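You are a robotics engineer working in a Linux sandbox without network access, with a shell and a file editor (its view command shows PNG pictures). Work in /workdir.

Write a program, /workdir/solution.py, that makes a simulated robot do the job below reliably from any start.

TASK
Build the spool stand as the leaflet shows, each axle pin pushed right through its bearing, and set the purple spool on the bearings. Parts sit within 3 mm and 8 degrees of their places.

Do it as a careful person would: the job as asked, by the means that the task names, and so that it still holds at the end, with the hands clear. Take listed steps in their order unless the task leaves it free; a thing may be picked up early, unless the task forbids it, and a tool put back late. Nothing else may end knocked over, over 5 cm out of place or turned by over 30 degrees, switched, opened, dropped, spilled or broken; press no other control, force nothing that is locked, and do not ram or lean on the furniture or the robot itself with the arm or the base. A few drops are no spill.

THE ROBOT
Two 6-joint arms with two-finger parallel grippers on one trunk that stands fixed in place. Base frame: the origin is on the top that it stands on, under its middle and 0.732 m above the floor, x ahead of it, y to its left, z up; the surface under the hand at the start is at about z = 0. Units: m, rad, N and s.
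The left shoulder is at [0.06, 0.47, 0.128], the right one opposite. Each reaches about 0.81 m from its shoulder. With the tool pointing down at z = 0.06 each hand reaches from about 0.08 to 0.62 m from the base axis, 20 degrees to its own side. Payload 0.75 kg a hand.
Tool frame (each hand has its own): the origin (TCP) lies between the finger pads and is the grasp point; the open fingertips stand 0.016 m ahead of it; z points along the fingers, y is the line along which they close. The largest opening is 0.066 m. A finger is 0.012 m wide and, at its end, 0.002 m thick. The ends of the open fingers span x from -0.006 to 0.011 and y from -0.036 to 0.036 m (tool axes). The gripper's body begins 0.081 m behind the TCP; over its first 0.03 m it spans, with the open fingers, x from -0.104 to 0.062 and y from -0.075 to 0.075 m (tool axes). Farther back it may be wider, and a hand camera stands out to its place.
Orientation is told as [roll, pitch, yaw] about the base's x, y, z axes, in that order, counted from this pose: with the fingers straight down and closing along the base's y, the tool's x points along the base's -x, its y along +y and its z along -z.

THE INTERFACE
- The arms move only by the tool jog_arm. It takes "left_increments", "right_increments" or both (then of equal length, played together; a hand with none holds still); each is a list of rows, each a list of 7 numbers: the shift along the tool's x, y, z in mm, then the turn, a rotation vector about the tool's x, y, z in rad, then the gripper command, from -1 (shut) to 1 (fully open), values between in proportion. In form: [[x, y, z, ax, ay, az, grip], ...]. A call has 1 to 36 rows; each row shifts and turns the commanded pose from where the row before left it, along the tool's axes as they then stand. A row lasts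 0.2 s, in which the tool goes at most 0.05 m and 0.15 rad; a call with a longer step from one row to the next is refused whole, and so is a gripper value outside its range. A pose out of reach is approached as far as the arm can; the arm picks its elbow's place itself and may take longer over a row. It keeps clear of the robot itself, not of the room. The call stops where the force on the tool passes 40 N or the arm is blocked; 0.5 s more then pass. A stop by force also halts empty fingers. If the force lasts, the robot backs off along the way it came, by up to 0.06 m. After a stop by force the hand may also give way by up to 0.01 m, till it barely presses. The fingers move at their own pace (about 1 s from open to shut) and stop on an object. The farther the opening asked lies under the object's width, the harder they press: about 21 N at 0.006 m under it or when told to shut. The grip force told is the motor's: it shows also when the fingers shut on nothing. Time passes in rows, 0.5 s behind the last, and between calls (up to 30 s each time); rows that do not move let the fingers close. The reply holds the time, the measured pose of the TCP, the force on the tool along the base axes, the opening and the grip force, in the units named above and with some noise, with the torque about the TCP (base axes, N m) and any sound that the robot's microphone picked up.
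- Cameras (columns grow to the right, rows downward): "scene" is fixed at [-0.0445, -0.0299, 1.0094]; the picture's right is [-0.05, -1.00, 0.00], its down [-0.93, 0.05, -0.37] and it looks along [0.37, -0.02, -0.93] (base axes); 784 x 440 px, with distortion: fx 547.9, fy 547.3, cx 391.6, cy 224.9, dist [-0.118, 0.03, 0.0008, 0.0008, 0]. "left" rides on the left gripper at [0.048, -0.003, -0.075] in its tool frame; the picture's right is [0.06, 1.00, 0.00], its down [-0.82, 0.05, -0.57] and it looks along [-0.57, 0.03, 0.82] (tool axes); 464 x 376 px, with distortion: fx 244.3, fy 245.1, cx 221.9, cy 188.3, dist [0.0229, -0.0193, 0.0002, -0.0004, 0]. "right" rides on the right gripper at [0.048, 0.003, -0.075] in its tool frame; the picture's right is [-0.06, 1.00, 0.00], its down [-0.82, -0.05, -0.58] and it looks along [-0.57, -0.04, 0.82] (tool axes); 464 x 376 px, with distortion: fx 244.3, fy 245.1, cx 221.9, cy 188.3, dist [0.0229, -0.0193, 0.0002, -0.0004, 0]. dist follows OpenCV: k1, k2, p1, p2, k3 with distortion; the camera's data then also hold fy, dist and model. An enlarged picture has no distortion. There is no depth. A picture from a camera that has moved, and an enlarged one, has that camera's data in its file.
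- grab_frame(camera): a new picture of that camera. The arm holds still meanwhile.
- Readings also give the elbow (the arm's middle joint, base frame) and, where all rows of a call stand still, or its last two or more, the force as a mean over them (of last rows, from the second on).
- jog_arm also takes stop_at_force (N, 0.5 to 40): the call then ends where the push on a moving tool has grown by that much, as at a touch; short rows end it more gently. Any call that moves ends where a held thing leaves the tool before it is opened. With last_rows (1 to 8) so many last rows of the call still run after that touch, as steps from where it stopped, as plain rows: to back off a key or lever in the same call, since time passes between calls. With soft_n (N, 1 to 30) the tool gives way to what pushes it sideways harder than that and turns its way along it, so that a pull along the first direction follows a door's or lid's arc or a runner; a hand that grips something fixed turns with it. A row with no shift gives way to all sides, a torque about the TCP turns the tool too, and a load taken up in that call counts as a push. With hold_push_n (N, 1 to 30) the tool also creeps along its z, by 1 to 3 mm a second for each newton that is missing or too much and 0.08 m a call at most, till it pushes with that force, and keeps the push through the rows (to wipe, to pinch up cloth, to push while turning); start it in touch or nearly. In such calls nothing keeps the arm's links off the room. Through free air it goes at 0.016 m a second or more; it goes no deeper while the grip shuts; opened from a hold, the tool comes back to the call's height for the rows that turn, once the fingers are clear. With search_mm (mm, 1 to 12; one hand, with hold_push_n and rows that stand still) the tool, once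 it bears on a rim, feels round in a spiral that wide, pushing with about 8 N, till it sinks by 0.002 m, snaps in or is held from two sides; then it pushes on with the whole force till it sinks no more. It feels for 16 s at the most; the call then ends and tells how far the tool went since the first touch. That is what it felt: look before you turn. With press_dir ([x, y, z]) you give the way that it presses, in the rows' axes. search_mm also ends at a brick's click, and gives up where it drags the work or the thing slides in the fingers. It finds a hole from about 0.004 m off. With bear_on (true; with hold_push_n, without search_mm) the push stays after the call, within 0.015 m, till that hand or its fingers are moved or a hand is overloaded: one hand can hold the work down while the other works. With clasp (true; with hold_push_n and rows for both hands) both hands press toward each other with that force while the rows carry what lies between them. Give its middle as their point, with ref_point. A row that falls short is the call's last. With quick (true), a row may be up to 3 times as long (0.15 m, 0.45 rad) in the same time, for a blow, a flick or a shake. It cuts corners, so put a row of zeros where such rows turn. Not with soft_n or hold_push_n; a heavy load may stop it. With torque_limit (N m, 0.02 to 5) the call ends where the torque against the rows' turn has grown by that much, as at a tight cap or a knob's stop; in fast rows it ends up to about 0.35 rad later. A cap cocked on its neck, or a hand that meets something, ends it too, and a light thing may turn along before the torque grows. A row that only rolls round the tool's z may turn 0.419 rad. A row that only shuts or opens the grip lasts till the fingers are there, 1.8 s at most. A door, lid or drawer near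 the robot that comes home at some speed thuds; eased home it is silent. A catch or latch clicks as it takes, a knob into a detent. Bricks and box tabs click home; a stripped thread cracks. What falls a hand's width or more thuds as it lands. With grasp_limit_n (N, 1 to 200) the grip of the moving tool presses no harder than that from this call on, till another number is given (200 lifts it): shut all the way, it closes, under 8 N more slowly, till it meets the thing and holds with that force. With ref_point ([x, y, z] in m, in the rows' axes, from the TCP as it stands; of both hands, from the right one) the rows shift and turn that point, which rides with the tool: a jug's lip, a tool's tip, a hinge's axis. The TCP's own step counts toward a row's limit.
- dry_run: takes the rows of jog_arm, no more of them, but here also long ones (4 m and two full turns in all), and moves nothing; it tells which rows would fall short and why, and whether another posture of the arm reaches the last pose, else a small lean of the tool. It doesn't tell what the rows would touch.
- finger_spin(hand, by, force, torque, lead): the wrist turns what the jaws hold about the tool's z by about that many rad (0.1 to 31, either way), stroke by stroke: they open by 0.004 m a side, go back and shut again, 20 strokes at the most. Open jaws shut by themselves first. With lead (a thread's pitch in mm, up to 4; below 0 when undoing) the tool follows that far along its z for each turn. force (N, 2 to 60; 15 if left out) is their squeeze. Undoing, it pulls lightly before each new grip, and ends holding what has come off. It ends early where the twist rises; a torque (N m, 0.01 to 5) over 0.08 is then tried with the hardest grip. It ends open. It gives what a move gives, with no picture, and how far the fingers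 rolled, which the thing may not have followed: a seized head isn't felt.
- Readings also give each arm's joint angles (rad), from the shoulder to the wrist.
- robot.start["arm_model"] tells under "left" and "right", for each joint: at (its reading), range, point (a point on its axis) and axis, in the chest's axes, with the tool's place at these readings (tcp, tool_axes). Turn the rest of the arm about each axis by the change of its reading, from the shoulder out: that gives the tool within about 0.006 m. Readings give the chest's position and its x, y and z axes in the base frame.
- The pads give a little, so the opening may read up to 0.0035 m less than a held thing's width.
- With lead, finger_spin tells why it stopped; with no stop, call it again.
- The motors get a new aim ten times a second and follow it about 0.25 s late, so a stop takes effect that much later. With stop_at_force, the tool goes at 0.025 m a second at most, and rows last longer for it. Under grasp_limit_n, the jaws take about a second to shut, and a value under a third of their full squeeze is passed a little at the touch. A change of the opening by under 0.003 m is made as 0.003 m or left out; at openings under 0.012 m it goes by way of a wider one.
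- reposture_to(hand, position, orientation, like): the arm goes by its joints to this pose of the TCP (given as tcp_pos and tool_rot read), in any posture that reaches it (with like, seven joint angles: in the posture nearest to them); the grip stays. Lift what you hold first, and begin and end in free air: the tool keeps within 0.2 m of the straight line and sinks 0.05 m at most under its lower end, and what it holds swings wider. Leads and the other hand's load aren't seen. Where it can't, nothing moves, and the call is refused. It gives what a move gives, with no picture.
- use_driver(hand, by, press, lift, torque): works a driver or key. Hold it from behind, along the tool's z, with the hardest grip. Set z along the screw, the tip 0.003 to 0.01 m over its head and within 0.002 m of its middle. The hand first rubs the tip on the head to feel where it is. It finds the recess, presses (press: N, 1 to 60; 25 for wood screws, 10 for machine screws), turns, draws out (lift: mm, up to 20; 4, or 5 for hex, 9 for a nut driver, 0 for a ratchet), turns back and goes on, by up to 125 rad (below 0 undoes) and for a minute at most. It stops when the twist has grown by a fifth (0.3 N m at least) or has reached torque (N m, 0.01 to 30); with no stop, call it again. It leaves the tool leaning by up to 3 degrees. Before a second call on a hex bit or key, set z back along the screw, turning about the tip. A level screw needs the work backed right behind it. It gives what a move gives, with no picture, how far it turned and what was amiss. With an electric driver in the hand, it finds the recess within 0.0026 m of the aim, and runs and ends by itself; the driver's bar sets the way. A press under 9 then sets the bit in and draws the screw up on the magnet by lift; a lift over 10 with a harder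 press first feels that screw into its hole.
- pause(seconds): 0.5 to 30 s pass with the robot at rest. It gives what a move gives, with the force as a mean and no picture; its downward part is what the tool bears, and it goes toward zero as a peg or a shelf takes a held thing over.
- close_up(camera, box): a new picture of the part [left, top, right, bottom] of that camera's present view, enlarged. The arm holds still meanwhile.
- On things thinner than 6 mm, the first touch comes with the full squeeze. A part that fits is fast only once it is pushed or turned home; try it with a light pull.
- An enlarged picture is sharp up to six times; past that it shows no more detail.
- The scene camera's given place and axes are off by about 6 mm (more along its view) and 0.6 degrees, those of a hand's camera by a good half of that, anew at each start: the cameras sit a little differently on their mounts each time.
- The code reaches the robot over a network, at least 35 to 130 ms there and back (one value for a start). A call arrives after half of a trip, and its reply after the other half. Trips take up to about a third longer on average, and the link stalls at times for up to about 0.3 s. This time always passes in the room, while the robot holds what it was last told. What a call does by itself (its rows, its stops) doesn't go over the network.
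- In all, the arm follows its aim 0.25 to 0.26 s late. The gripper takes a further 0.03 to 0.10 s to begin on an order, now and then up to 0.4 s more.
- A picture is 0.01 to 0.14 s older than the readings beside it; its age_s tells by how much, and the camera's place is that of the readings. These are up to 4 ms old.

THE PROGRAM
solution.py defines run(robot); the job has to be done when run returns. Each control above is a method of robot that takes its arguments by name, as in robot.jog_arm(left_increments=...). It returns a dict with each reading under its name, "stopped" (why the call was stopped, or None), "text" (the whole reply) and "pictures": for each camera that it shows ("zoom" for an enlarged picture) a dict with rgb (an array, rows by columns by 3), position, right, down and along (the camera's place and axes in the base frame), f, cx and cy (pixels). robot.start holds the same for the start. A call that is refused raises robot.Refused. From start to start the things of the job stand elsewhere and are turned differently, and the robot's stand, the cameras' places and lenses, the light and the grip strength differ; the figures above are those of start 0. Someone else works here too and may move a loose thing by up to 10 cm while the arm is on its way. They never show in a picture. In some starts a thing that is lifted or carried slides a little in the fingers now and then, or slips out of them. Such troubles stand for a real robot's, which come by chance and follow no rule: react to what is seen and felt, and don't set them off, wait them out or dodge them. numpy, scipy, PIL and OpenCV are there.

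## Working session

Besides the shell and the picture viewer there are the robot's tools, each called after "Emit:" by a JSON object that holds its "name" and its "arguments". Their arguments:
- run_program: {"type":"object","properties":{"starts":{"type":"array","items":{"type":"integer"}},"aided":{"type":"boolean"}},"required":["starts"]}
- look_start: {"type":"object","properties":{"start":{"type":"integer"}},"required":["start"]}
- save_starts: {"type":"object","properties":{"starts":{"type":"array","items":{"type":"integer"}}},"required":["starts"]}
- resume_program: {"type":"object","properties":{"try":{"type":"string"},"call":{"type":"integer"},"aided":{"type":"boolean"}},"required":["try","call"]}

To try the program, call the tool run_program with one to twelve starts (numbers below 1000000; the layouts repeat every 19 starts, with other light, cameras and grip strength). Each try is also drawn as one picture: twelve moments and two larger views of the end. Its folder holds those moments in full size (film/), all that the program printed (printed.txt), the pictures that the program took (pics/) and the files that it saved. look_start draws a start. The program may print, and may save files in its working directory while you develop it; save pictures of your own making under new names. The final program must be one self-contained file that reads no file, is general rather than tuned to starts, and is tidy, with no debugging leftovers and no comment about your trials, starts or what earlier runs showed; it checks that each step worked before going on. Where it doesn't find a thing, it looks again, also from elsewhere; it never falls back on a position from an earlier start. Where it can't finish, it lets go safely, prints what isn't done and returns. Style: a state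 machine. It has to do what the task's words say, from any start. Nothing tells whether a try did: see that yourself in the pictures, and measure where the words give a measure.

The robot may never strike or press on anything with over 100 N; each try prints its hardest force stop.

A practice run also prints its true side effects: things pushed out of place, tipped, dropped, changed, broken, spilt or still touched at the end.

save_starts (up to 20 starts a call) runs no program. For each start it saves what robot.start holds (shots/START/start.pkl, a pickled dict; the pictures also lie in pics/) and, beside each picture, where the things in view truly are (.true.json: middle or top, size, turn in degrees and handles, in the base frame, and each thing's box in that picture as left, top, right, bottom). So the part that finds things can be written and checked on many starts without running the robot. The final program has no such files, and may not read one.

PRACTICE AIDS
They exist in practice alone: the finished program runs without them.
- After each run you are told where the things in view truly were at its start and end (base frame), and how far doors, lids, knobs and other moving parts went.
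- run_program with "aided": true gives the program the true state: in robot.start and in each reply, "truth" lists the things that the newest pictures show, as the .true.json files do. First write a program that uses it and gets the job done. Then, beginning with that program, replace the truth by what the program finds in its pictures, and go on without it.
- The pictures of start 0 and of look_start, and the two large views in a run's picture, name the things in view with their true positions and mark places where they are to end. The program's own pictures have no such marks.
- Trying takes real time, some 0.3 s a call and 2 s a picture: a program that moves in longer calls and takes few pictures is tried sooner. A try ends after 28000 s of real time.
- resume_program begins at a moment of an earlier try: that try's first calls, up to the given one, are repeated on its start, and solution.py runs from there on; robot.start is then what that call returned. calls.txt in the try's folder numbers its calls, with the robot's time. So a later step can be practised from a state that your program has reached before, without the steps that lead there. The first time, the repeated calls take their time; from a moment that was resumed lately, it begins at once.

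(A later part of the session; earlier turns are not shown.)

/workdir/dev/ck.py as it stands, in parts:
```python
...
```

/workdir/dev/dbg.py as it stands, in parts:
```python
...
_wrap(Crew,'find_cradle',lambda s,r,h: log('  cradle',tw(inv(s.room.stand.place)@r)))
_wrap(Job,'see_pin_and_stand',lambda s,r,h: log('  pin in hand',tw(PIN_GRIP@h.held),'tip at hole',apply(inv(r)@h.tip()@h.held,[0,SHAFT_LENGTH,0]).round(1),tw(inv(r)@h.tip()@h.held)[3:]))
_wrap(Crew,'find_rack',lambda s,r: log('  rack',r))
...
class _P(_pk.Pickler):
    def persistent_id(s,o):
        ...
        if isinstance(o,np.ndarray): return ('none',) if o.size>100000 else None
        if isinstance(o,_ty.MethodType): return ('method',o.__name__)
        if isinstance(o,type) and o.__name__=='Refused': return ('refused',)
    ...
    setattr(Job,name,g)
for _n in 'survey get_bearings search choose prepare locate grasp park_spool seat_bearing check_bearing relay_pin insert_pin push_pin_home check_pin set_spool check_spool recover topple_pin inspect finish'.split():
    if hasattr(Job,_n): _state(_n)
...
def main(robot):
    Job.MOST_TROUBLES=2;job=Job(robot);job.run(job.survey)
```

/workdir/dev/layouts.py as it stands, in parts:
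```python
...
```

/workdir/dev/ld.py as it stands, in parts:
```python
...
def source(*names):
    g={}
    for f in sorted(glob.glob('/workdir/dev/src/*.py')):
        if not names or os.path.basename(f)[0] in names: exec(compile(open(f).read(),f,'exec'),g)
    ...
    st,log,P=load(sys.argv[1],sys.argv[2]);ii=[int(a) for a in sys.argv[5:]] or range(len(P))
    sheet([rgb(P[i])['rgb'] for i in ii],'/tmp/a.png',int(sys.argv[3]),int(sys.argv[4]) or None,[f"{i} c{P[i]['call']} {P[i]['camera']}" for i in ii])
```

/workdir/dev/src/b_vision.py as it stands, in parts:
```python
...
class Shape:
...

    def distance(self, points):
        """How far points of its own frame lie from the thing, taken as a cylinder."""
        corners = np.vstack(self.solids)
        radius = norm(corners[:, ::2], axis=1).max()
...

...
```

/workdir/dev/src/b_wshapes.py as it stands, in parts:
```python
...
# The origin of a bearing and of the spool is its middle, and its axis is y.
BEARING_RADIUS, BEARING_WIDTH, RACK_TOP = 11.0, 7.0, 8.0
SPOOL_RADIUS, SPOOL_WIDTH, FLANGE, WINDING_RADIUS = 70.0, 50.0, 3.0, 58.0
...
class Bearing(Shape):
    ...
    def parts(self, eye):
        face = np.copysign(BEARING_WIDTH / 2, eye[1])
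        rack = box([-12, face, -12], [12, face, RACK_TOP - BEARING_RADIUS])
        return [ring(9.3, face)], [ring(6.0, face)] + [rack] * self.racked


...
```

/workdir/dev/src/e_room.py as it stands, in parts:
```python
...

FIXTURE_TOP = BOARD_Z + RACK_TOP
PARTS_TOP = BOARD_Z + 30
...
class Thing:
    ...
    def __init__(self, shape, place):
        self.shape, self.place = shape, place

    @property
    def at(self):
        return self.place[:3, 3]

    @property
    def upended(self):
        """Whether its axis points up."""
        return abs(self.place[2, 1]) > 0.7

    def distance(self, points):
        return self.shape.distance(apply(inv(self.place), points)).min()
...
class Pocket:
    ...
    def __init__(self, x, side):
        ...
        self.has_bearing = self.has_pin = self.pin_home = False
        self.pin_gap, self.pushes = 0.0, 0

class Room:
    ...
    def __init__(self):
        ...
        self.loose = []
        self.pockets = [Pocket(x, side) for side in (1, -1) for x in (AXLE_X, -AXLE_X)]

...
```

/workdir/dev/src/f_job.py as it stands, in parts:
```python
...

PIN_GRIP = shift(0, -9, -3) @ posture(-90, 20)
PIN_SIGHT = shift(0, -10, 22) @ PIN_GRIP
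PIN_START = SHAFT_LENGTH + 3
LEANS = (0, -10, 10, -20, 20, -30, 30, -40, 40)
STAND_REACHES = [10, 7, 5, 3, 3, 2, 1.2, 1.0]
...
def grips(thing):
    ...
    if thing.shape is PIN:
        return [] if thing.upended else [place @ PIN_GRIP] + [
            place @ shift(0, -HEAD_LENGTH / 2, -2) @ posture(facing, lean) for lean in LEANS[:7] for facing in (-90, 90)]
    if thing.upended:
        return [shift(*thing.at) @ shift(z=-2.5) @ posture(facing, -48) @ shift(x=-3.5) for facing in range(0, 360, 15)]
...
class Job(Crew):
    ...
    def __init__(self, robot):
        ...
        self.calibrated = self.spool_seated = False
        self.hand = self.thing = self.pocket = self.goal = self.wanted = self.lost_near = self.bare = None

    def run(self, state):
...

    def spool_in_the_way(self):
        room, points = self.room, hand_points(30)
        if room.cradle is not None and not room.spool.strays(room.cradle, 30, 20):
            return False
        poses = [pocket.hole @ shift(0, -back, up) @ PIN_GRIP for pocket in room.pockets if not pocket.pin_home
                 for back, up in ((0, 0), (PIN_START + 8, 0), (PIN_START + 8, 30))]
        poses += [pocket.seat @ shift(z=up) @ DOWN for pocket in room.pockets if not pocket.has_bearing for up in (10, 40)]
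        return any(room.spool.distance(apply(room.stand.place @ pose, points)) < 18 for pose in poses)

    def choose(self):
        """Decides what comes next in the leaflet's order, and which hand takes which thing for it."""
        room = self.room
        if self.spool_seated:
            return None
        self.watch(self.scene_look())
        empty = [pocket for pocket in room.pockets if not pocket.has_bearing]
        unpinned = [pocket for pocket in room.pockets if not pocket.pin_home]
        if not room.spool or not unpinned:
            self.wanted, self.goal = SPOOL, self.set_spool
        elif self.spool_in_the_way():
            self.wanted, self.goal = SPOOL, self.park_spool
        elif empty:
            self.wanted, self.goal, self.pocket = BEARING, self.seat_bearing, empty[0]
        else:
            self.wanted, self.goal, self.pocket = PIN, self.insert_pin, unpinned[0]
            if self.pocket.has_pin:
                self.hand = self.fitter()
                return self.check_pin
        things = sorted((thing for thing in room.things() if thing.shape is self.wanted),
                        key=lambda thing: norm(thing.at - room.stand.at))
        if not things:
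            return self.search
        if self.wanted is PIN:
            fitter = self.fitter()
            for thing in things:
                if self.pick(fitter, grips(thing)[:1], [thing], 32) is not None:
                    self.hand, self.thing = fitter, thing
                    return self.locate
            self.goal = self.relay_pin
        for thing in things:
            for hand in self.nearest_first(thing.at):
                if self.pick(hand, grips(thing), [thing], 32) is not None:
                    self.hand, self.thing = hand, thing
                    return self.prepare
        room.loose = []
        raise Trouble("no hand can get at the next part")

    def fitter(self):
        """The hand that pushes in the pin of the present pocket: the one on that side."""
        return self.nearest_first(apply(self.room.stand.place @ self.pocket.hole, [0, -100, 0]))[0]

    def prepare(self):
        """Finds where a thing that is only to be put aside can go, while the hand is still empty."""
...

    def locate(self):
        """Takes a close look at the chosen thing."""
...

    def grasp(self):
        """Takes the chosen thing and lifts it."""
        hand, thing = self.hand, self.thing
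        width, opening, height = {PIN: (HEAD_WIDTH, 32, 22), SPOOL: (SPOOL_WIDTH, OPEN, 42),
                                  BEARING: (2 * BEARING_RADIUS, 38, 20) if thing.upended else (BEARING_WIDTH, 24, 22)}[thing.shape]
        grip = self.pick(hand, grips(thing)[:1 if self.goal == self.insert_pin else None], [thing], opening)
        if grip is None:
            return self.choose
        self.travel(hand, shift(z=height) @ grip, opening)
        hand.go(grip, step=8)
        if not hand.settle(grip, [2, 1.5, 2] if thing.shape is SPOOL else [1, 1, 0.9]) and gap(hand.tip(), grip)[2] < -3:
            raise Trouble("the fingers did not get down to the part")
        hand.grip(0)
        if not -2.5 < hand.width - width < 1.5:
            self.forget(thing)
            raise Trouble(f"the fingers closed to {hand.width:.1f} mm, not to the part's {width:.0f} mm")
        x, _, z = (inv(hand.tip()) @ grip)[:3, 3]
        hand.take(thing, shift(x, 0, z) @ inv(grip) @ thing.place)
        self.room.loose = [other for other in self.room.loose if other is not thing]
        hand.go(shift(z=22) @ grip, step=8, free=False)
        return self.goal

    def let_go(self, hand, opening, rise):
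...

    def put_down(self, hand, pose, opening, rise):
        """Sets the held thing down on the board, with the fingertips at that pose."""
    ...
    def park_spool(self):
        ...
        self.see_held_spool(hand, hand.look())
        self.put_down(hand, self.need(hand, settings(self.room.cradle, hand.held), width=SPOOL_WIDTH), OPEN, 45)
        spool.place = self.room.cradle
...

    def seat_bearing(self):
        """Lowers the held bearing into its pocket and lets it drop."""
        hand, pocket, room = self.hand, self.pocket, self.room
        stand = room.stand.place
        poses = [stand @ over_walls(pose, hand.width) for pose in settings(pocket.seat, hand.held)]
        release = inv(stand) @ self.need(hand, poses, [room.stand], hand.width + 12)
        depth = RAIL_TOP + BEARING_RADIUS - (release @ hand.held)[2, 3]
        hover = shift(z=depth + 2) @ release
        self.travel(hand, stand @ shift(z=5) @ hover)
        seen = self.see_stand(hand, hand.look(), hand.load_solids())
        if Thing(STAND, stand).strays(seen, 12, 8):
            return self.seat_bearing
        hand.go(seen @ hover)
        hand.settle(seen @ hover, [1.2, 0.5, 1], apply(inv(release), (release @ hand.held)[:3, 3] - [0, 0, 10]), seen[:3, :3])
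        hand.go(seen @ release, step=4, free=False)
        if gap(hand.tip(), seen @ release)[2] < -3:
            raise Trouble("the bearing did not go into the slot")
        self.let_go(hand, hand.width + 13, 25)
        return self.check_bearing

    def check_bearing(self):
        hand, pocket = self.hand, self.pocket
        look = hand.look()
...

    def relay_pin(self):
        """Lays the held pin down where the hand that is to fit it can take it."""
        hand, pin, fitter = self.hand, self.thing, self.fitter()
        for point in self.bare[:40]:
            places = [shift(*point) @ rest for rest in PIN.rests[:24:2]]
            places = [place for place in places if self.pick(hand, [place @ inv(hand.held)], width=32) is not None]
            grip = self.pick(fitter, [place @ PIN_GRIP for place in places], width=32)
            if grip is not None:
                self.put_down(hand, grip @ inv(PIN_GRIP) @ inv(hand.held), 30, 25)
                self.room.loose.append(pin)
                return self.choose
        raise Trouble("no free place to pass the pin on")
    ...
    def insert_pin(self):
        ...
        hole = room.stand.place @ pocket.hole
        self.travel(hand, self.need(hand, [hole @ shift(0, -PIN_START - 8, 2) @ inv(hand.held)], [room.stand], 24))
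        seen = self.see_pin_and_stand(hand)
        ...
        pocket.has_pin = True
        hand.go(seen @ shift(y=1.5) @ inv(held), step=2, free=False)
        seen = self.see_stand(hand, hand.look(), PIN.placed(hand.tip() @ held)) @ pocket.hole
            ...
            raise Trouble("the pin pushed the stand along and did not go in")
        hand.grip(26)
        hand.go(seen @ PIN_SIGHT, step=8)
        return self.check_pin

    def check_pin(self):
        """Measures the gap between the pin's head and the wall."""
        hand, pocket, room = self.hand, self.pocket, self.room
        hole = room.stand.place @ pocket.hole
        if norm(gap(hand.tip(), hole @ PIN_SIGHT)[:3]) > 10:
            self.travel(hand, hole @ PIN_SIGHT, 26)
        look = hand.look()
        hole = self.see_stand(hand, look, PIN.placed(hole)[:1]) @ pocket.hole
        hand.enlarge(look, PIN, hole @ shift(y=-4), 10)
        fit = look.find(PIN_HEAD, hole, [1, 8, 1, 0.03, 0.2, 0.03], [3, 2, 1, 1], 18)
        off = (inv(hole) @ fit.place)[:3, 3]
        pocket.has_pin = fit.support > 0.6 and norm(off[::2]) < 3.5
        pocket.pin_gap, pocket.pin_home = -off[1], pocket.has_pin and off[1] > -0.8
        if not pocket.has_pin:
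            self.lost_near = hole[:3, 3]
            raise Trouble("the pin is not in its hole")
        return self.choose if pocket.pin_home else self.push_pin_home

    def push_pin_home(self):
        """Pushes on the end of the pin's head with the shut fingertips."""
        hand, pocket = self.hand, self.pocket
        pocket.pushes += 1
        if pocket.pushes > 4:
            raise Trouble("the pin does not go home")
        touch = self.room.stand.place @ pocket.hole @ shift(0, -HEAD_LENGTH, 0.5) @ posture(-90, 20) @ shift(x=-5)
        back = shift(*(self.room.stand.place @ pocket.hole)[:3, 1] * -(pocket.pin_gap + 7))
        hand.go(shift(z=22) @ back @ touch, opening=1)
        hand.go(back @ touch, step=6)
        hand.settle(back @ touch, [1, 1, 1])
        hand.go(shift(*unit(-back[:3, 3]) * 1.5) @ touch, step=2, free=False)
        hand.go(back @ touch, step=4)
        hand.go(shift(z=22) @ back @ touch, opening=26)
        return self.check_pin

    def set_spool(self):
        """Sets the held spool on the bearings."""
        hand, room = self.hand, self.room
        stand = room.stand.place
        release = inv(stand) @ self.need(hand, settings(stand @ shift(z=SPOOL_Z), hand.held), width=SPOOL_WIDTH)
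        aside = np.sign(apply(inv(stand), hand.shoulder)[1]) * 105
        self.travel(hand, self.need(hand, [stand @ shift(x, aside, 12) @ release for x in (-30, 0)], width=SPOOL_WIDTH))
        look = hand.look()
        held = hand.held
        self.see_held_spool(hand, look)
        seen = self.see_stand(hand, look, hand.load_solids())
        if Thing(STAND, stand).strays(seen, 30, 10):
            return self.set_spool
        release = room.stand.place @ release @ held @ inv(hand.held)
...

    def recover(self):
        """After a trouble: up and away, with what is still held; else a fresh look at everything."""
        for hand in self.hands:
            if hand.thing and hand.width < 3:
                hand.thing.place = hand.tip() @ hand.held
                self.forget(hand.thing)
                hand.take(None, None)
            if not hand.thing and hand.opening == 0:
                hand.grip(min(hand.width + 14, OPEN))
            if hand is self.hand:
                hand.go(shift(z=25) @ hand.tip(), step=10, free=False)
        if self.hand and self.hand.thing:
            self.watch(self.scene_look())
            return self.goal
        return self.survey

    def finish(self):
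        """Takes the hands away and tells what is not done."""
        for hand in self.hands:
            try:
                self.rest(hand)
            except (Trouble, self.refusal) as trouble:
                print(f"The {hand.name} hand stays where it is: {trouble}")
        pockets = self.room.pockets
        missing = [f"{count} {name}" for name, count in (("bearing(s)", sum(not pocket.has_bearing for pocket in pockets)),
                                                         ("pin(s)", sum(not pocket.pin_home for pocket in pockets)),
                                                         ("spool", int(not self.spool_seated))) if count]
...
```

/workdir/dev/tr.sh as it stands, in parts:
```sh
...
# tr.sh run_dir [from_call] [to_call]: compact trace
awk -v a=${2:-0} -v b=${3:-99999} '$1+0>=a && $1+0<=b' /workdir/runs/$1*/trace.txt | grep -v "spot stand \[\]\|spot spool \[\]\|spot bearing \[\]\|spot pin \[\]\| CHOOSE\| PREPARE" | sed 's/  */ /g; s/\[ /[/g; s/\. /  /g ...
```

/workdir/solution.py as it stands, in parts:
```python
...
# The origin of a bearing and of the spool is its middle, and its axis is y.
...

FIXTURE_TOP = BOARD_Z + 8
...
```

```bash
cd /workdir; cat > /tmp/t.py <<'E'
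import sys;sys.path.insert(0,'/workdir/dev')
from ld import *
g=source();globals().update({k:v for k,v in g.items() if k[0]!='_'})
ims=[]
for r,s,c in ((15,5,37),(15,9,87)):
    st,log,P=load(r,s);p=[p for p in P if p['call']==c][0]
    v=View(rgb(p));L=Look(v,v.pose)
    pl=L.spot(BEARING,lambda p:9,0.3)[0]
    fit=L.find(BEARING,pl,resting(pl,4,1,0.01,0.15),[3,2,1.5,1,0.7])
    print(to_twist(pl),to_twist(fit.place),fit.support)
    im=v.rgb.copy();im=np.clip(im*1.6,0,255).astype(np.uint8)
    for pose,col in ((inv(L.camera)@pl,(0,255,0)),(fit.pose,(255,255,0))):
        m=BEARING.guises[1].region(v,pose).astype(np.uint8);cv2.drawContours(im,cv2.findContours(m,cv2.RETR_LIST,cv2.CHAIN_APPROX_NONE)[0],-1,col,1)
    ims.append(im[90:290,110:370])
sheet(ims,'/tmp/a.png',2,520)
E
OMP_NUM_THREADS=1 python3 /tmp/t.py
```

```text
[384.66 120.76  20.     0.     0.     0.  ] [384.97 123.11  17.97   0.     0.    -0.09] 0.536144578313253
[330.94 125.86  20.     0.     0.     0.  ] [331.12 123.71  18.43  -0.01  -0.     0.03] 0.6627218934911243
```

View /tmp/a.png

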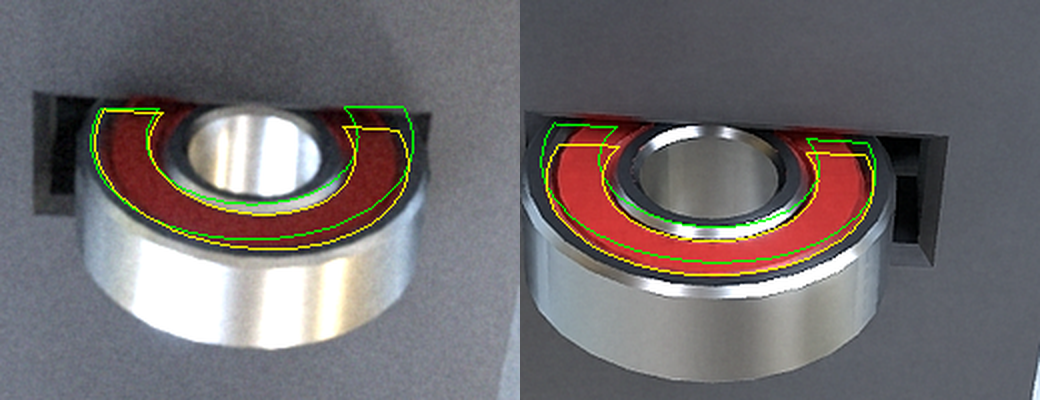

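```bash
cd /workdir; cat > dev/ed.py <<'E'
V='/workdir/dev/src/b_vision.py';S='/workdir/dev/src/b_wshapes.py';J='/workdir/dev/src/f_job.py';R='/workdir/dev/src/e_room.py';A='/workdir/dev/src/c_arm.py';H='/workdir/dev/src/d_hand.py';G='/workdir/dev/src/a_geom.py';D='/workdir/dev/dbg.py'
def sub(f,a,b,n=1):
    s=open(f).read();assert s.count(a)>=1,(f,a);assert n==0 or s.count(a)==n,(a,s.count(a));open(f,'w').write(s.replace(a,b))
def method(f,name,new,indent=4):
    """replace a whole def (to the next def/class at same or lower indent)"""
    import re
    s=open(f).read();pad=' '*indent
    m=re.search(r'^%sdef %s\(.*?(?=^\n+(?: {0,%d})(?:def |class |@|# ----|[A-Z_]+ = )|\Z)'%(pad,name,indent),s,re.S|re.M);assert m,name
    open(f,'w').write(s[:m.start()]+new.strip('\n')+'\n'+s[m.end():])
E
python3 - <<'E'
import sys;sys.path.insert(0,'dev')
from ed import *
sub(S,"[12, face, RACK_TOP - BEARING_RADIUS])","[12, face, -5])")
sub(S,"BEARING_RADIUS, BEARING_WIDTH, RACK_TOP = 11.0, 7.0, 8.0","BEARING_RADIUS, BEARING_WIDTH = 11.0, 7.0")
sub(R,"FIXTURE_TOP = BOARD_Z + RACK_TOP","FIXTURE_TOP = BOARD_Z + 8")
sub(R,"        self.shape, self.place = shape, place\n","        self.shape, self.place = shape, place\n        self.failures = 0\n")
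sub(R,"self.pin_gap, self.pushes = 0.0, 0","self.pin_gap, self.pin_roll, self.touches = 0.0, 0.0, 0")
sub(R,"for side in (1, -1) for x in (AXLE_X, -AXLE_X)]","for side in (-1, 1) for x in (AXLE_X, -AXLE_X)]")
sub(R,'''    def distance(self, points):
        return self.shape.distance(apply(inv(self.place), points)).min()
''','''    @property
    def handling(self):
        """How wide it is between the fingers, how far they open for it, and from how high they come down."""
        if self.shape is BEARING:
            return (2 * BEARING_RADIUS, 36, 20) if self.upended else (BEARING_WIDTH, 24, 22)
        return (HEAD_WIDTH, 32, 22) if self.shape is PIN else (SPOOL_WIDTH, OPEN, 42)

    def distance(self, points):
        return self.shape.distance(apply(inv(self.place), points)).min()
''')
sub(J,'''PIN_GRIP = shift(0, -9, -3) @ posture(-90, 20)
PIN_SIGHT = shift(0, -10, 22) @ PIN_GRIP
PIN_START = SHAFT_LENGTH + 3
''','''PIN_GRIPS = [shift(0, -9.5, -3) @ posture(-90, lean) for lean in (20, 10, 0)]
PIN_PUSHES = [shift(0, -HEAD_LENGTH, 0) @ posture(facing, lean) @ shift(x=x) for facing, lean, x in ((-90, 18, -5), (90, -26, 5))]
PIN_SIGHTS = [shift(0, -16, up) @ grip for up in (22, 45) for grip in PIN_GRIPS]
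PIN_START = SHAFT_LENGTH + 3
PIN_HOVER = shift(0, -PIN_START - 5, 2)
''')
sub(J,'''        return [] if thing.upended else [place @ PIN_GRIP] + [
            place @ shift(0, -HEAD_LENGTH / 2, -2) @ posture(facing, lean) for lean in LEANS[:7] for facing in (-90, 90)]
''','''        return [] if thing.upended else [place @ shift(0, -HEAD_LENGTH / 2, -2) @ posture(facing, lean)
                                         for lean in LEANS[:7] for facing in (-90, 90)]
''')
method(J,'pick','''
    def ease(self, hand, pose, skip=(), width=OPEN):
        """How well a hand can take a pose: 2 with room and reach to spare, 1 just so, 0 not at all."""
        points = hand_points(width)
        placed = apply(pose, points)
        room = min(self.room.clearance(placed, list(skip) + [hand.thing]), placed[points[:, 2] < -80, 2].min() - BOARD_Z)
        q = hand.solve(pose, 0.1) if room > self.margin / 3 else None
        if q is None or q[2] < 0.45:
            return 0
        return 2 if room > self.margin and q[2] > 0.9 and abs(q[5]) < 2.8 else 1

    def pick(self, hand, poses, skip=(), width=OPEN):
        """The first pose that the hand takes with ease, else the first that it can take at all; or None."""
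        second_best = None
        for pose in poses:
            ease = self.ease(hand, pose, skip, width)
            if ease == 2:
                return pose
            if ease and second_best is None:
                second_best = pose
        return second_best
''')
sub(J,"self.hand = self.thing = self.pocket = self.goal = self.wanted = self.lost_near = self.bare = None",
 "self.hand = self.thing = self.pocket = self.goal = self.wanted = self.lost_near = self.bare = None\n        self.grips, self.taken_at = [], None")
method(J,'spool_in_the_way','''
    def spool_in_the_way(self):
        room, points = self.room, hand_points(30)
        if room.cradle is not None and not room.spool.strays(room.cradle, 30, 20):
            return False
        poses = [pocket.hole @ back @ PIN_GRIPS[-1] for pocket in room.pockets if not pocket.pin_home
                 for back in (shift(), PIN_HOVER, shift(z=30) @ PIN_HOVER)]
        poses += [pocket.seat @ shift(z=up) @ DOWN for pocket in room.pockets if not pocket.has_bearing for up in (10, 40)]
        return any(room.spool.distance(apply(room.stand.place @ pose, points)) < 12 for pose in poses)
''')
method(J,'choose','''
    def choose(self):
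        """Decides what comes next in the leaflet's order."""
        room = self.room
        if self.spool_seated:
            return None
        self.watch(self.scene_look())
        empty = [pocket for pocket in room.pockets if not pocket.has_bearing]
        unpinned = [pocket for pocket in room.pockets if not pocket.pin_home]
        if not room.spool or not unpinned:
            self.wanted, self.goal = SPOOL, self.set_spool
        elif self.spool_in_the_way():
            self.wanted, self.goal = SPOOL, self.park_spool
            if room.cradle is None:
                room.cradle = self.find_cradle(self.nearest_first(room.spool.at)[0])
                return self.choose
        elif empty:
            self.wanted, self.goal, self.pocket = BEARING, self.seat_bearing, empty[0]
        else:
            self.wanted, self.goal, self.pocket = PIN, self.insert_pin, unpinned[0]
            if self.pocket.has_pin:
                self.hand = self.fittings()[0][0]
                return self.check_pin
        return self.assign if any(thing.shape is self.wanted for thing in room.things()) else self.search

    def assign(self):
        """Decides which hand takes which thing of the wanted kind, and how."""
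        room = self.room
        things = sorted((thing for thing in room.things() if thing.shape is self.wanted),
                        key=lambda thing: (thing.failures, norm(thing.at - room.stand.at)))
        if self.wanted is PIN:
            for (hand, grip), thing in itertools.product(self.fittings(), things):
                if not thing.upended and self.ease(hand, thing.place @ grip, [thing], 32):
                    self.hand, self.thing, self.grips = hand, thing, lambda pin: [pin.place @ grip]
                    return self.locate
            self.goal, self.bare = self.relay_pin, self.free_places()
        for thing in things:
            for hand in self.nearest_first(thing.at):
                if self.pick(hand, grips(thing), [thing], thing.handling[1]) is not None:
                    self.hand, self.thing, self.grips = hand, thing, grips
                    return self.locate
        room.loose = []
        raise Trouble("no hand can get at the next part")
''')
method(J,'fitter','''
    def fittings(self):
        """The hands and grips with which the pin of the present pocket is best pushed in."""
        stand, hole = self.room.stand, self.room.stand.place @ self.pocket.hole
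        options = list(itertools.product(self.nearest_first(apply(hole, [0, -100, 0])), PIN_GRIPS))
        eases = [min(self.ease(hand, hole @ back @ grip, [stand], 26) for back in (PIN_HOVER, shift())) for hand, grip in options]
        if not max(eases):
            raise Trouble("no hand can get at the pin's hole")
        return [option for option, ease in zip(options, eases) if ease == max(eases)]
''')
s=open(J).read();a=s.index('    def prepare(self):');b=s.index('    def locate(self):');open(J,'w').write(s[:a]+s[b:])
method(J,'grasp','''
    def grasp(self):
        """Takes the chosen thing and lifts it."""
        hand, thing = self.hand, self.thing
        width, opening, height = thing.handling
        grip = self.taken_at = self.pick(hand, self.grips(thing), [thing], opening)
        if grip is None:
            return self.choose
        self.travel(hand, shift(z=height) @ grip, opening)
        hand.go(grip, step=8)
        if not hand.settle(grip, [2, 1.5, 2] if thing.shape is SPOOL else [1, 1, 0.9]) and gap(hand.tip(), grip)[2] < -3:
            raise Trouble("the fingers did not get down to the part")
        hand.grip(0)
        if not -2.5 < hand.width - width < 1.5:
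            self.forget(thing)
            raise Trouble(f"the fingers closed to {hand.width:.1f} mm, not to the part's {width:.0f} mm")
        x, _, z = (inv(hand.tip()) @ grip)[:3, 3]
        hand.take(thing, shift(x, 0, z) @ inv(grip) @ thing.place)
        self.room.loose = [other for other in self.room.loose if other is not thing]
        hand.go(shift(z=22) @ grip, step=8, free=False)
        return self.goal
''')
method(J,'put_down','''
    def put_down(self, hand, pose):
        """Sets the held thing down, with the fingertips at that pose."""
        thing, held = hand.thing, hand.held
        self.travel(hand, shift(z=16) @ pose)
        hand.settle(shift(z=16) @ pose, [1.5, 1, 2])
        hand.go(shift(z=-1) @ pose, step=4, free=False)
        thing.place = pose @ held
        self.room.loose += [] if thing.shape is SPOOL else [thing]
        self.let_go(hand, thing.handling[1], thing.handling[2] + 3)
''')
sub(J,"width=SPOOL_WIDTH), OPEN, 45)","width=SPOOL_WIDTH))")
method(J,'seat_bearing','''
    def seat_bearing(self):
        """Lowers the held bearing into its pocket and lets it drop."""
        hand, pocket, room = self.hand, self.pocket, self.room
        stand = room.stand.place
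        poses = [stand @ over_walls(pose, hand.width) for pose in settings(pocket.seat, hand.held)]
        release = inv(stand) @ self.need(hand, poses, [room.stand], hand.width + 12)
        hover = shift(z=RAIL_TOP + BEARING_RADIUS + 2 - (release @ hand.held)[2, 3]) @ release
        self.travel(hand, stand @ shift(z=5) @ hover)
        for _ in range(3):
            seen = self.see_stand(hand, hand.look(), hand.load_solids())
            if Thing(STAND, stand).strays(seen, 12, 8):
                return self.seat_bearing
            hand.go(seen @ hover)
            hand.settle(seen @ hover, [1.2, 0.5, 1], apply(inv(release), (release @ hand.held)[:3, 3] - [0, 0, 10]), seen[:3, :3])
            hand.go(seen @ release, step=4, free=False)
            if gap(hand.tip(), seen @ release)[2] > -3.5:
                self.let_go(hand, hand.width + 13, 25)
                return self.check_bearing
            hand.go(seen @ shift(z=3) @ hover, step=6, free=False)
        raise Trouble("the bearing does not go into the slot")
''')
method(J,'relay_pin','''
    def relay_pin(self):
        """Lays the held pin down where the hand that is to fit it can take it."""
        hand, (fitter, grip) = self.hand, self.fittings()[0]
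        for least, point, rest in itertools.product((2, 1), self.bare[:30], PIN.rests[:24:2]):
            place = shift(*point) @ rest
            if self.ease(fitter, place @ grip, width=32) >= least and self.ease(hand, place @ inv(hand.held), width=32) >= least:
                self.put_down(hand, place @ inv(hand.held))
                return self.choose
        raise Trouble("no free place to pass the pin on")
''')
sub(J,"[hole @ shift(0, -PIN_START - 8, 2) @ inv(hand.held)]","[hole @ PIN_HOVER @ inv(hand.held)]")
sub(J,"hand.go(seen @ shift(y=1.5) @ inv(held), step=2, free=False)","hand.go(seen @ shift(y=1) @ inv(held), step=2, free=False)")
sub(J,"        hand.grip(26)\n        hand.go(seen @ PIN_SIGHT, step=8)\n","        self.let_go(hand, 26, 22)\n")
method(J,'check_pin','''
    def check_pin(self):
        """Measures the gap between the pin's head and the wall, and how the head is turned."""
        hand, pocket, room = self.hand, self.pocket, self.room
        hole = room.stand.place @ pocket.hole
        sight = self.need(hand, [hole @ sight for sight in PIN_SIGHTS], [room.stand], 26)
        if norm(gap(hand.tip(), sight) / [1, 1, 1, 0.04, 0.04, 0.04]) > 15:
            self.travel(hand, sight, 26)
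        look = hand.look()
        hole = self.see_stand(hand, look, PIN.placed(hole)[:1]) @ pocket.hole
        hand.enlarge(look, PIN, hole @ shift(y=-4), 10)
        fit = max((look.find(PIN_HEAD, hole @ turn(y=rad(roll)), [1, 8, 1, 0.03, 0.2, 0.03], [3, 2, 1, 1], 18)
                   for roll in (0, -15, 15)), key=lambda fit: fit.count)
        off = to_twist(inv(hole) @ fit.place)
        pocket.has_pin = fit.support > 0.6 and norm(off[:3:2]) < 3.5
        pocket.pin_gap, pocket.pin_roll = -off[1], wrap(off[4], np.pi / 4)
        if not pocket.has_pin:
            self.lost_near = hole[:3, 3]
            raise Trouble("the pin is not in its hole")
        pocket.touches += 1
        if pocket.pin_gap > 0.8:
            if pocket.touches > 6:
                raise Trouble("the pin does not go home")
            return self.push_pin_home
        if abs(pocket.pin_roll) > rad(4) and pocket.touches < 6:
            return self.square_pin
        pocket.pin_home = True
        return self.choose
''')
method(J,'push_pin_home','''
    def push_pin_home(self):
        """Pushes on the end of the pin's head with both fingertips, which leaves the pin free to find its way."""
        hand, pocket, room = self.hand, self.pocket, self.room
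        hole = room.stand.place @ pocket.hole
        back = hole @ shift(y=-pocket.pin_gap - 6)
        push = inv(back) @ self.need(hand, [back @ push for push in PIN_PUSHES], [room.stand], 8)
        self.travel(hand, shift(z=20) @ back @ push, 7)
        hole = self.see_stand(hand, hand.look(), PIN.placed(hole)[:1]) @ pocket.hole
        back = hole @ shift(y=-pocket.pin_gap - 6)
        hand.go(back @ push, step=6)
        hand.settle(back @ push, [0.8, 1.5, 1], axes=hole[:3, :3])
        hand.go(hole @ shift(y=1.5) @ push, step=2, free=False)
        hand.go(back @ push, step=4)
        hand.go(shift(z=22) @ back @ push)
        return self.check_pin

    def square_pin(self):
        """Pinches the pin's head, which turns a flat of it to the top."""
        hand, room = self.hand, self.room
        hole = room.stand.place @ self.pocket.hole
        grip = self.need(hand, [hole @ grip for grip in PIN_GRIPS], [room.stand], 26)
        hand.go(shift(z=18) @ grip, opening=26)
        hand.go(grip, step=6)
        hand.settle(grip, [0.6, 1, 1], axes=hole[:3, :3])
        hand.grip(0)
        self.let_go(hand, 26, 22)
        return self.check_pin
''')
method(J,'recover','''
    def recover(self):
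        """After a trouble: up and away, then another try with what is still held, or a fresh look at everything."""
        hand = self.hand
        if self.thing:
            self.thing.failures += 1
        if hand is None:
            return self.survey
        if hand.thing and hand.width < 3:
            hand.thing.place = hand.tip() @ hand.held
            self.forget(hand.thing)
            hand.take(None, None)
        if not hand.thing and hand.opening == 0:
            hand.grip(min(hand.width + 14, OPEN))
        if hand.tip()[2, 3] < TALLEST + 20:
            hand.go(shift(z=25) @ hand.tip(), step=10, free=False)
        if not hand.thing:
            return self.survey
        self.watch(self.scene_look())
        return self.goal if hand.thing.failures % 2 else self.put_back

    def put_back(self):
        """Sets the held thing down where it was taken."""
        self.put_down(self.hand, self.taken_at)
        return self.survey
''')
sub(J,'''        """Takes the hands away and tells what is not done."""
        for hand in self.hands:
            try:
''','''        """Puts back what is still held, takes the hands away and tells what is not done."""
        for hand in self.hands:
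            try:
                if hand.thing:
                    self.put_back()
''')
sub(D,"tw(PIN_GRIP@h.held)","tw(inv(h.held))[:3]")
sub(D,"choose prepare locate","choose assign square_pin put_back locate")
sub(D,"        if isinstance(o,_ty.MethodType)","        if isinstance(o,_ty.FunctionType) and o.__name__=='<lambda>': return ('none',)\n        if isinstance(o,_ty.MethodType)")
sub(D,"MOST_TROUBLES=2","MOST_TROUBLES=4")
sub('/workdir/dev/tr.sh',"PREPARE","ASSIGN")
E
sed -i 's/| grep -v "spot stand/| grep -v "find spool 0.9[0-9]* [0-9][0-9] \\|find stand [01].[0-9]* [0-9][0-9] \\|spot stand/' dev/tr.sh; dev/mk.sh dev/dbg.py; grep -n "PIN_GRIP\b\|PIN_SIGHT\b\|fitter()" solution.py
```

```text
(no output)
```

Emit:
{"name": "run_program", "arguments": {"starts": [9,5,0,11]}}

```text
start 9: the program ran to its end; ended at 60 s after 30 calls; force stops 0; side effects: none; picture: runs/016_start9/film.png
truly, at the start (base frame, m): ball bearing middle [0.333, 0.265, 0.02], turned 0.0 degrees; axle pin middle [0.221, 0.265, 0.017], turned -90.0 degrees; ball bearing middle [0.333, 0.217, 0.02], turned 0.0 degrees; axle pin middle [0.221, 0.213, 0.017], turned -90.0 degrees; ball bearing middle [0.333, 0.169, 0.02], turned 0.0 degrees; axle pin middle [0.221, 0.161, 0.017], turned -90.0 degrees; ball bearing middle [0.334, 0.121, 0.02], turned 0.0 degrees; axle pin middle [0.221, 0.109, 0.017], turned -90.0 degrees; small filament spool middle [0.289, -0.156, 0.079], turned 85.0 degrees; stand base middle [0.265, -0.025, 0.022], turned -90.0 degrees; stand kit board middle [0.275, -0.025, 0.009], turned -90.0 degrees; spool stand leaflet middle [0.542, -0.017, 0.133], turned -91.0 degrees
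truly, at the end (base frame, m): ball bearing middle [0.333, 0.265, 0.02], turned 0.0 degrees; axle pin middle [0.221, 0.265, 0.017], turned -90.0 degrees; ball bearing middle [0.333, 0.217, 0.02], turned 0.0 degrees; axle pin middle [0.221, 0.213, 0.017], turned -90.0 degrees; ball bearing middle [0.333, 0.169, 0.02], turned 0.0 degrees; axle pin middle [0.221, 0.161, 0.017], turned -90.0 degrees; ball bearing middle [0.334, 0.121, 0.02], turned 0.0 degrees; axle pin middle [0.221, 0.109, 0.017], turned -90.0 degrees; small filament spool middle [0.289, -0.156, 0.079], turned 85.0 degrees; stand base middle [0.265, -0.025, 0.022], turned -90.0 degrees; stand kit board middle [0.275, -0.025, 0.009], turned -90.0 degrees; spool stand leaflet middle [0.542, -0.017, 0.133], turned -91.0 degrees
Traceback (most recent call last):
  File "solution.py", line 1798, in run
    try: main(robot)
         ~~~~^^^^^^^
  File "solution.py", line 1802, in main
    Job.MOST_TROUBLES=4;job=Job(robot);job.run(job.survey)
                                       ~~~~~~~^^^^^^^^^^^^
  File "solution.py", line 1293, in run
    state = state()
  File "solution.py", line 1790, in g
    _checkpoint(self,name)
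    ~~~~~~~~~~~^^^^^^^^^^^
  File "solution.py", line 1777, in _checkpoint
    b=_io.BytesIO();_P(b).dump(job.__dict__);_CK.setdefault(_R[0].n,(name,b.getvalue()))
                    ~~~~~~~~~~^^^^^^^^^^^^^^
_pickle.PicklingError: Can't pickle <function grips at 0x7fe14858eac0>: import of module '<run_path>' failed

calls 30

start 5: the program ran to its end; ended at 62 s after 34 calls; force stops 0; side effects: none; picture: runs/016_start5/film.png
truly, at the start (base frame, m): ball bearing middle [0.384, 0.265, 0.02], turned 0.0 degrees; axle pin middle [0.271, 0.265, 0.017], turned -90.0 degrees; ball bearing middle [0.384, 0.217, 0.02], turned 0.0 degrees; axle pin middle [0.271, 0.213, 0.017], turned -90.0 degrees; ball bearing middle [0.384, 0.169, 0.02], turned 0.0 degrees; axle pin middle [0.271, 0.161, 0.017], turned -90.0 degrees; ball bearing middle [0.384, 0.121, 0.02], turned 0.0 degrees; axle pin middle [0.271, 0.109, 0.017], turned -90.0 degrees; small filament spool middle [0.348, -0.339, 0.079], turned 66.0 degrees; stand base middle [0.315, -0.025, 0.022], turned -90.0 degrees; stand kit board middle [0.325, -0.025, 0.009], turned -90.0 degrees; spool stand leaflet middle [0.595, 0.07, 0.133], turned -89.0 degrees
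truly, at the end (base frame, m): ball bearing middle [0.384, 0.265, 0.02], turned 0.0 degrees; axle pin middle [0.271, 0.265, 0.017], turned -90.0 degrees; ball bearing middle [0.384, 0.217, 0.02], turned 0.0 degrees; axle pin middle [0.271, 0.213, 0.017], turned -90.0 degrees; ball bearing middle [0.384, 0.169, 0.02], turned 0.0 degrees; axle pin middle [0.271, 0.161, 0.017], turned -90.0 degrees; ball bearing middle [0.384, 0.121, 0.02], turned 0.0 degrees; axle pin middle [0.271, 0.109, 0.017], turned -90.0 degrees; small filament spool middle [0.348, -0.339, 0.079], turned 66.0 degrees; stand kit board middle [0.325, -0.025, 0.009], turned -90.0 degrees; stand base middle [0.315, -0.025, 0.022], turned -90.0 degrees; spool stand leaflet middle [0.595, 0.07, 0.133], turned -89.0 degrees
Traceback (most recent call last):
  File "solution.py", line 1798, in run
    try: main(robot)
         ~~~~^^^^^^^
  File "solution.py", line 1802, in main
    Job.MOST_TROUBLES=4;job=Job(robot);job.run(job.survey)
                                       ~~~~~~~^^^^^^^^^^^^
  File "solution.py", line 1293, in run
    state = state()
  File "solution.py", line 1790, in g
    _checkpoint(self,name)
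    ~~~~~~~~~~~^^^^^^^^^^^
  File "solution.py", line 1777, in _checkpoint
    b=_io.BytesIO();_P(b).dump(job.__dict__);_CK.setdefault(_R[0].n,(name,b.getvalue()))
                    ~~~~~~~~~~^^^^^^^^^^^^^^
_pickle.PicklingError: Can't pickle <function grips at 0x7fe37d866ac0>: import of module '<run_path>' failed

calls 34

start 0: the program ran to its end; ended at 125 s after 74 calls; force stops 0; side effects: none; picture: runs/016_start0/film.png
truly, at the start (base frame, m): ball bearing middle [0.384, 0.315, 0.02], turned 0.0 degrees; axle pin middle [0.271, 0.315, 0.017], turned -90.0 degrees; ball bearing middle [0.384, 0.267, 0.02], turned 0.0 degrees; axle pin middle [0.271, 0.263, 0.017], turned -90.0 degrees; ball bearing middle [0.384, 0.219, 0.02], turned 0.0 degrees; axle pin middle [0.271, 0.211, 0.017], turned -90.0 degrees; ball bearing middle [0.384, 0.171, 0.02], turned 0.0 degrees; axle pin middle [0.271, 0.159, 0.017], turned -90.0 degrees; small filament spool middle [0.372, -0.214, 0.079], turned 7.0 degrees; stand base middle [0.315, 0.025, 0.022], turned -90.0 degrees; stand kit board middle [0.325, 0.025, 0.009], turned -90.0 degrees
truly, at the end (base frame, m): ball bearing middle [0.384, 0.315, 0.02], turned 0.0 degrees; axle pin middle [0.271, 0.315, 0.017], turned -90.0 degrees; ball bearing middle [0.384, 0.267, 0.02], turned 0.0 degrees; axle pin middle [0.271, 0.263, 0.017], turned -90.0 degrees; ball bearing middle [0.384, 0.219, 0.02], turned 0.0 degrees; axle pin middle [0.271, 0.211, 0.017], turned -90.0 degrees; ball bearing middle [0.384, 0.171, 0.02], turned 0.0 degrees; axle pin middle [0.271, 0.159, 0.017], turned -90.0 degrees; small filament spool middle [0.372, -0.214, 0.079], turned 7.0 degrees
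Trouble in choose: the chocks for the spool are not to be seen
Trouble in choose: the chocks for the spool are not to be seen
Trouble in choose: the chocks for the spool are not to be seen
Trouble in choose: the chocks for the spool are not to be seen
Trouble in choose: the chocks for the spool are not to be seen
Not done: 4 bearing(s), 4 pin(s), 1 spool not in place.
calls 74

start 11: the program ran to its end; ended at 58 s after 30 calls; force stops 0; side effects: none; picture: runs/016_start11/film.png
truly, at the start (base frame, m): ball bearing middle [0.433, 0.265, 0.02], turned 0.0 degrees; axle pin middle [0.321, 0.265, 0.017], turned -90.0 degrees; ball bearing middle [0.433, 0.217, 0.02], turned 0.0 degrees; axle pin middle [0.321, 0.213, 0.017], turned -90.0 degrees; ball bearing middle [0.433, 0.169, 0.02], turned 0.0 degrees; axle pin middle [0.321, 0.161, 0.017], turned -90.0 degrees; ball bearing middle [0.434, 0.121, 0.02], turned 0.0 degrees; axle pin middle [0.321, 0.109, 0.017], turned -90.0 degrees; small filament spool middle [0.477, -0.122, 0.079], turned 174.0 degrees; stand base middle [0.365, -0.025, 0.022], turned -90.0 degrees; stand kit board middle [0.375, -0.025, 0.009], turned -90.0 degrees; spool stand leaflet middle [0.637, -0.024, 0.133], turned -90.0 degrees
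truly, at the end (base frame, m): ball bearing middle [0.433, 0.265, 0.02], turned 0.0 degrees; axle pin middle [0.321, 0.265, 0.017], turned -90.0 degrees; ball bearing middle [0.433, 0.217, 0.02], turned 0.0 degrees; axle pin middle [0.321, 0.213, 0.017], turned -90.0 degrees; ball bearing middle [0.433, 0.169, 0.02], turned 0.0 degrees; axle pin middle [0.321, 0.161, 0.017], turned -90.0 degrees; ball bearing middle [0.434, 0.121, 0.02], turned 0.0 degrees; axle pin middle [0.321, 0.109, 0.017], turned -90.0 degrees; small filament spool middle [0.477, -0.122, 0.079], turned 174.0 degrees; stand base middle [0.365, -0.025, 0.022], turned -90.0 degrees; stand kit board middle [0.375, -0.025, 0.009], turned -90.0 degrees; spool stand leaflet middle [0.637, -0.024, 0.133], turned -90.0 degrees
Traceback (most recent call last):
  File "solution.py", line 1798, in run
    try: main(robot)
         ~~~~^^^^^^^
  File "solution.py", line 1802, in main
    Job.MOST_TROUBLES=4;job=Job(robot);job.run(job.survey)
                                       ~~~~~~~^^^^^^^^^^^^
  File "solution.py", line 1293, in run
    state = state()
  File "solution.py", line 1790, in g
    _checkpoint(self,name)
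    ~~~~~~~~~~~^^^^^^^^^^^
  File "solution.py", line 1777, in _checkpoint
    b=_io.BytesIO();_P(b).dump(job.__dict__);_CK.setdefault(_R[0].n,(name,b.getvalue()))
                    ~~~~~~~~~~^^^^^^^^^^^^^^
_pickle.PicklingError: Can't pickle <function grips at 0x7fb440a6aac0>: import of module '<run_path>' failed

calls 30
```

```bash
cd /workdir; dev/tr.sh 016_start0 24 45; python3 - <<'E'
import sys;sys.path.insert(0,'dev')
from ld import *
st,log,P=load(16,0)
print([(p['call'],p['camera'][0],'z' if p['zoom'] else '') for p in P if 24<p['call']<45])
Q=[p for p in P if 26<p['call']<40 and p['camera']!='scene'][:3]
sheet([rgb(p)['rgb'] for p in Q],'/tmp/a.png',3,464)
E
```

```text
24 find stand 0.95 1302 at [322.3 32.4 9.1 0.5 0 -0.3] moved [-0.2 0.1 0.1 0.2 -0.1 -0 ]
24 fingers True [4.4 -2.8 -1.8 0.5 -0.3 0.1]
24 calibrated left [1 6 -7 -60 6 -14.] [323.5 32.3 9 0 0 1.7]
29 find_chocks 0.38192657 0
31 find_chocks 0.31996825 0
33 find_chocks 0.31996825 0
33 !! Trouble('the chocks for the spool are not to be seen')
33 RECOVER None t 
33 SURVEY None t 
39 find_chocks 0.21995483 0
41 find_chocks 0.25062355 0
43 find_chocks 0.25062355 0
43 !! Trouble('the chocks for the spool are not to be seen')
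43 RECOVER None t 
43 SURVEY None t 
[(25, 's', ''), (26, 's', ''), (29, 'r', ''), (31, 'r', ''), (33, 'r', ''), (35, 's', ''), (36, 's', ''), (37, 's', ''), (39, 'r', ''), (41, 'r', ''), (43, 'r', '')]
```

View /tmp/a.png

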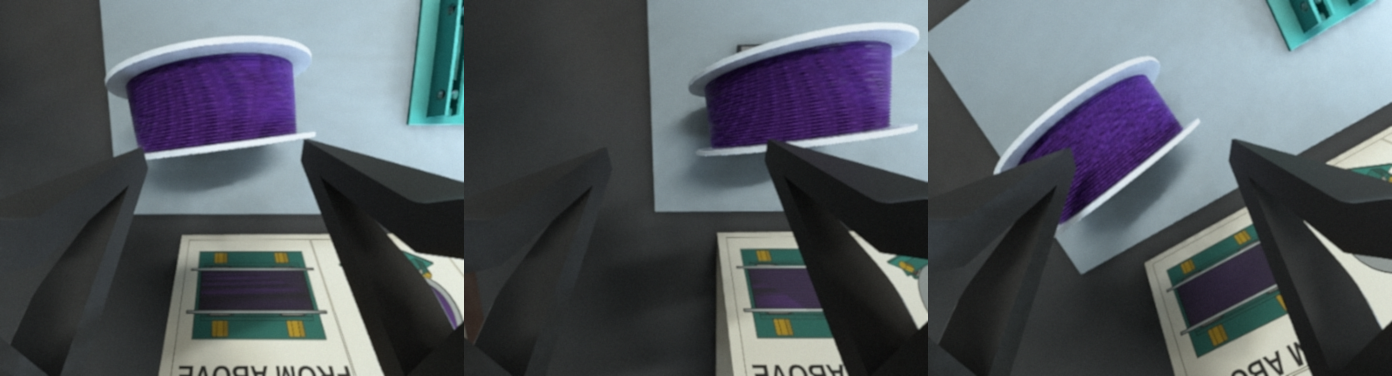

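```bash
cd /workdir; cat > /tmp/t.py <<'E'
import sys;sys.path.insert(0,'/workdir/dev')
from ck import *
from layouts import *
g,job=ck('015_start9',308);globals().update({k:v for k,v in g.items() if k[0]!='_'})
room=job.room;room.loose=[]
for h in job.hands: h.thing=None;h.body.zero=h.chain.zero
for p in room.pockets: p.has_pin=False
def GG(l): return shift(0,-9.5+0.06*min(l,0),-3-0.09*min(l,0))@posture(-90,l)
def st(h,pose,skip,w):
    P=apply(pose,hand_points(w));c=room.clearance(P,skip);q=h.solve(pose,0.1)
    return '   -    ' if q is None else f'{q[2]:.2f}{q[5]:+.1f}'+('!' if c<10 else ' ')
h=job.hands[0]
for i in range(19):
    bx,by=BX[i];sx,sy,a=SP[i]
    room.stand.place=shift(bx,by,9);room.board=shift(bx+10,by,9);room.spool.place=shift(bx+sx,by+sy,79)@turn(z=rad(a-90))
    R=[p for p in room.pockets if p.hole[1,3]<0]
    def d(poses,w): return round(min(room.spool.distance(apply(room.stand.place@p,hand_points(w))) for p in poses))
    print(f'{i:2d}',bx,by,' '.join(st(h,room.stand.place@R[0].hole@PIN_HOVER@GG(l),[room.stand,room.spool],24) for l in(-10,-20,-30)),'| spool',
       [d([p.hole@b@GG(l) for p in R for b in (shift(),PIN_HOVER,shift(z=25)@PIN_HOVER)],26) for l in (-20,-30)],[d([p.hole@shift(z=u)@posture(f) for p in R for u in (3,30)],44) for f in (0,180)],
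       '| pinch',' '.join(st(h,room.stand.place@R[0].hole@posture(f,l),[room.stand,room.spool],44) for f,l in((0,0),(0,-20),(0,-35))),'| take',st(h,shift(bx-44,by+290,16.5)@turn(z=-np.pi/2)@GG(-25),[],32))
E
python3 /tmp/t.py
```

```text
 0 315 25 0.90-0.6  1.15-0.7  1.35-0.9  | spool [60, 87] [66, 66] | pinch 0.88+1.0  1.18+1.3  1.33+1.6  | take 2.15-2.8 
 1 215 25 1.24-0.4  1.45-0.5  1.62-0.7  | spool [114, 142] [131, 131] | pinch 1.23+1.2  1.39+1.5  1.47+1.8  | take 2.46-2.6 
 2 265 -25 0.66-0.4  1.01-0.5  1.25-0.7  | spool [14, 21] [-4, -4] | pinch 0.64+1.1  0.96+1.3  1.10+1.6  | take 2.20-2.6 
 3 215 25 1.24-0.4  1.45-0.5  1.62-0.7  | spool [73, 101] [83, 83] | pinch 1.23+1.2  1.39+1.5  1.47+1.8  | take 2.46-2.6 
 4 215 -25 0.88-0.4  1.16-0.4  1.38-0.6  | spool [19, 39] [27, 27] | pinch 0.86+1.2  1.07+1.4  1.16+1.7  | take 2.33-2.5 
 5 315 -25    -     0.79-0.6  1.07-0.7  | spool [134, 162] [157, 157] | pinch    -     0.79+1.2  0.99+1.5  | take 2.05-2.7 
 6 265 -25 0.66-0.4  1.01-0.5  1.25-0.7  | spool [1, 3] [-17, -17] | pinch 0.64+1.1  0.96+1.3  1.10+1.6  | take 2.20-2.6 
 7 315 25 0.90-0.6  1.15-0.7  1.35-0.9  | spool [72, 97] [79, 79] | pinch 0.88+1.0  1.18+1.3  1.33+1.6  | take 2.15-2.8 
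 8 215 -25 0.88-0.4  1.16-0.4  1.38-0.6  | spool [18, 38] [11, 11] | pinch 0.86+1.2  1.07+1.4  1.16+1.7  | take 2.33-2.5 
 9 265 -25 0.66-0.4  1.01-0.5  1.25-0.7  | spool [9, 22] [-5, -5] | pinch 0.64+1.1  0.96+1.3  1.10+1.6  | take 2.20-2.6 
10 265 25 1.10-0.5  1.32-0.6  1.50-0.8  | spool [4, 17] [-15, -15] | pinch 1.08+1.1  1.30+1.4  1.41+1.7  | take 2.31-2.7 
11 365 -25    -        -     0.82-0.8  | spool [-15, -5] [2, -1] | pinch    -     0.47+1.1  0.83+1.3  | take 1.87-2.7 
12 215 -25 0.88-0.4  1.16-0.4  1.38-0.6  | spool [106, 133] [120, 120] | pinch 0.86+1.2  1.07+1.4  1.16+1.7  | take 2.33-2.5 
13 365 -25    -        -     0.82-0.8  | spool [20, 28] [-2, -2] | pinch    -     0.47+1.1  0.83+1.3  | take 1.87-2.7 
14 315 25 0.90-0.6  1.15-0.7  1.35-0.9  | spool [65, 92] [73, 73] | pinch 0.88+1.0  1.18+1.3  1.33+1.6  | take 2.15-2.8 
15 265 -25 0.66-0.4  1.01-0.5  1.25-0.7  | spool [36, 61] [34, 34] | pinch 0.64+1.1  0.96+1.3  1.10+1.6  | take 2.20-2.6 
16 365 25 0.55-0.6  0.92-0.7  1.15-0.9  | spool [79, 106] [89, 89] | pinch 0.51+0.9  1.00+1.2  1.21+1.4  | take 1.97-2.8 
17 215 25 1.24-0.4  1.45-0.5  1.62-0.7  | spool [20, 22] [-3, -3] | pinch 1.23+1.2  1.39+1.5  1.47+1.8  | take 2.46-2.6 
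18 215 25 1.24-0.4  1.45-0.5  1.62-0.7  | spool [104, 131] [136, 136] | pinch 1.23+1.2  1.39+1.5  1.47+1.8  | take 2.46-2.6 
```

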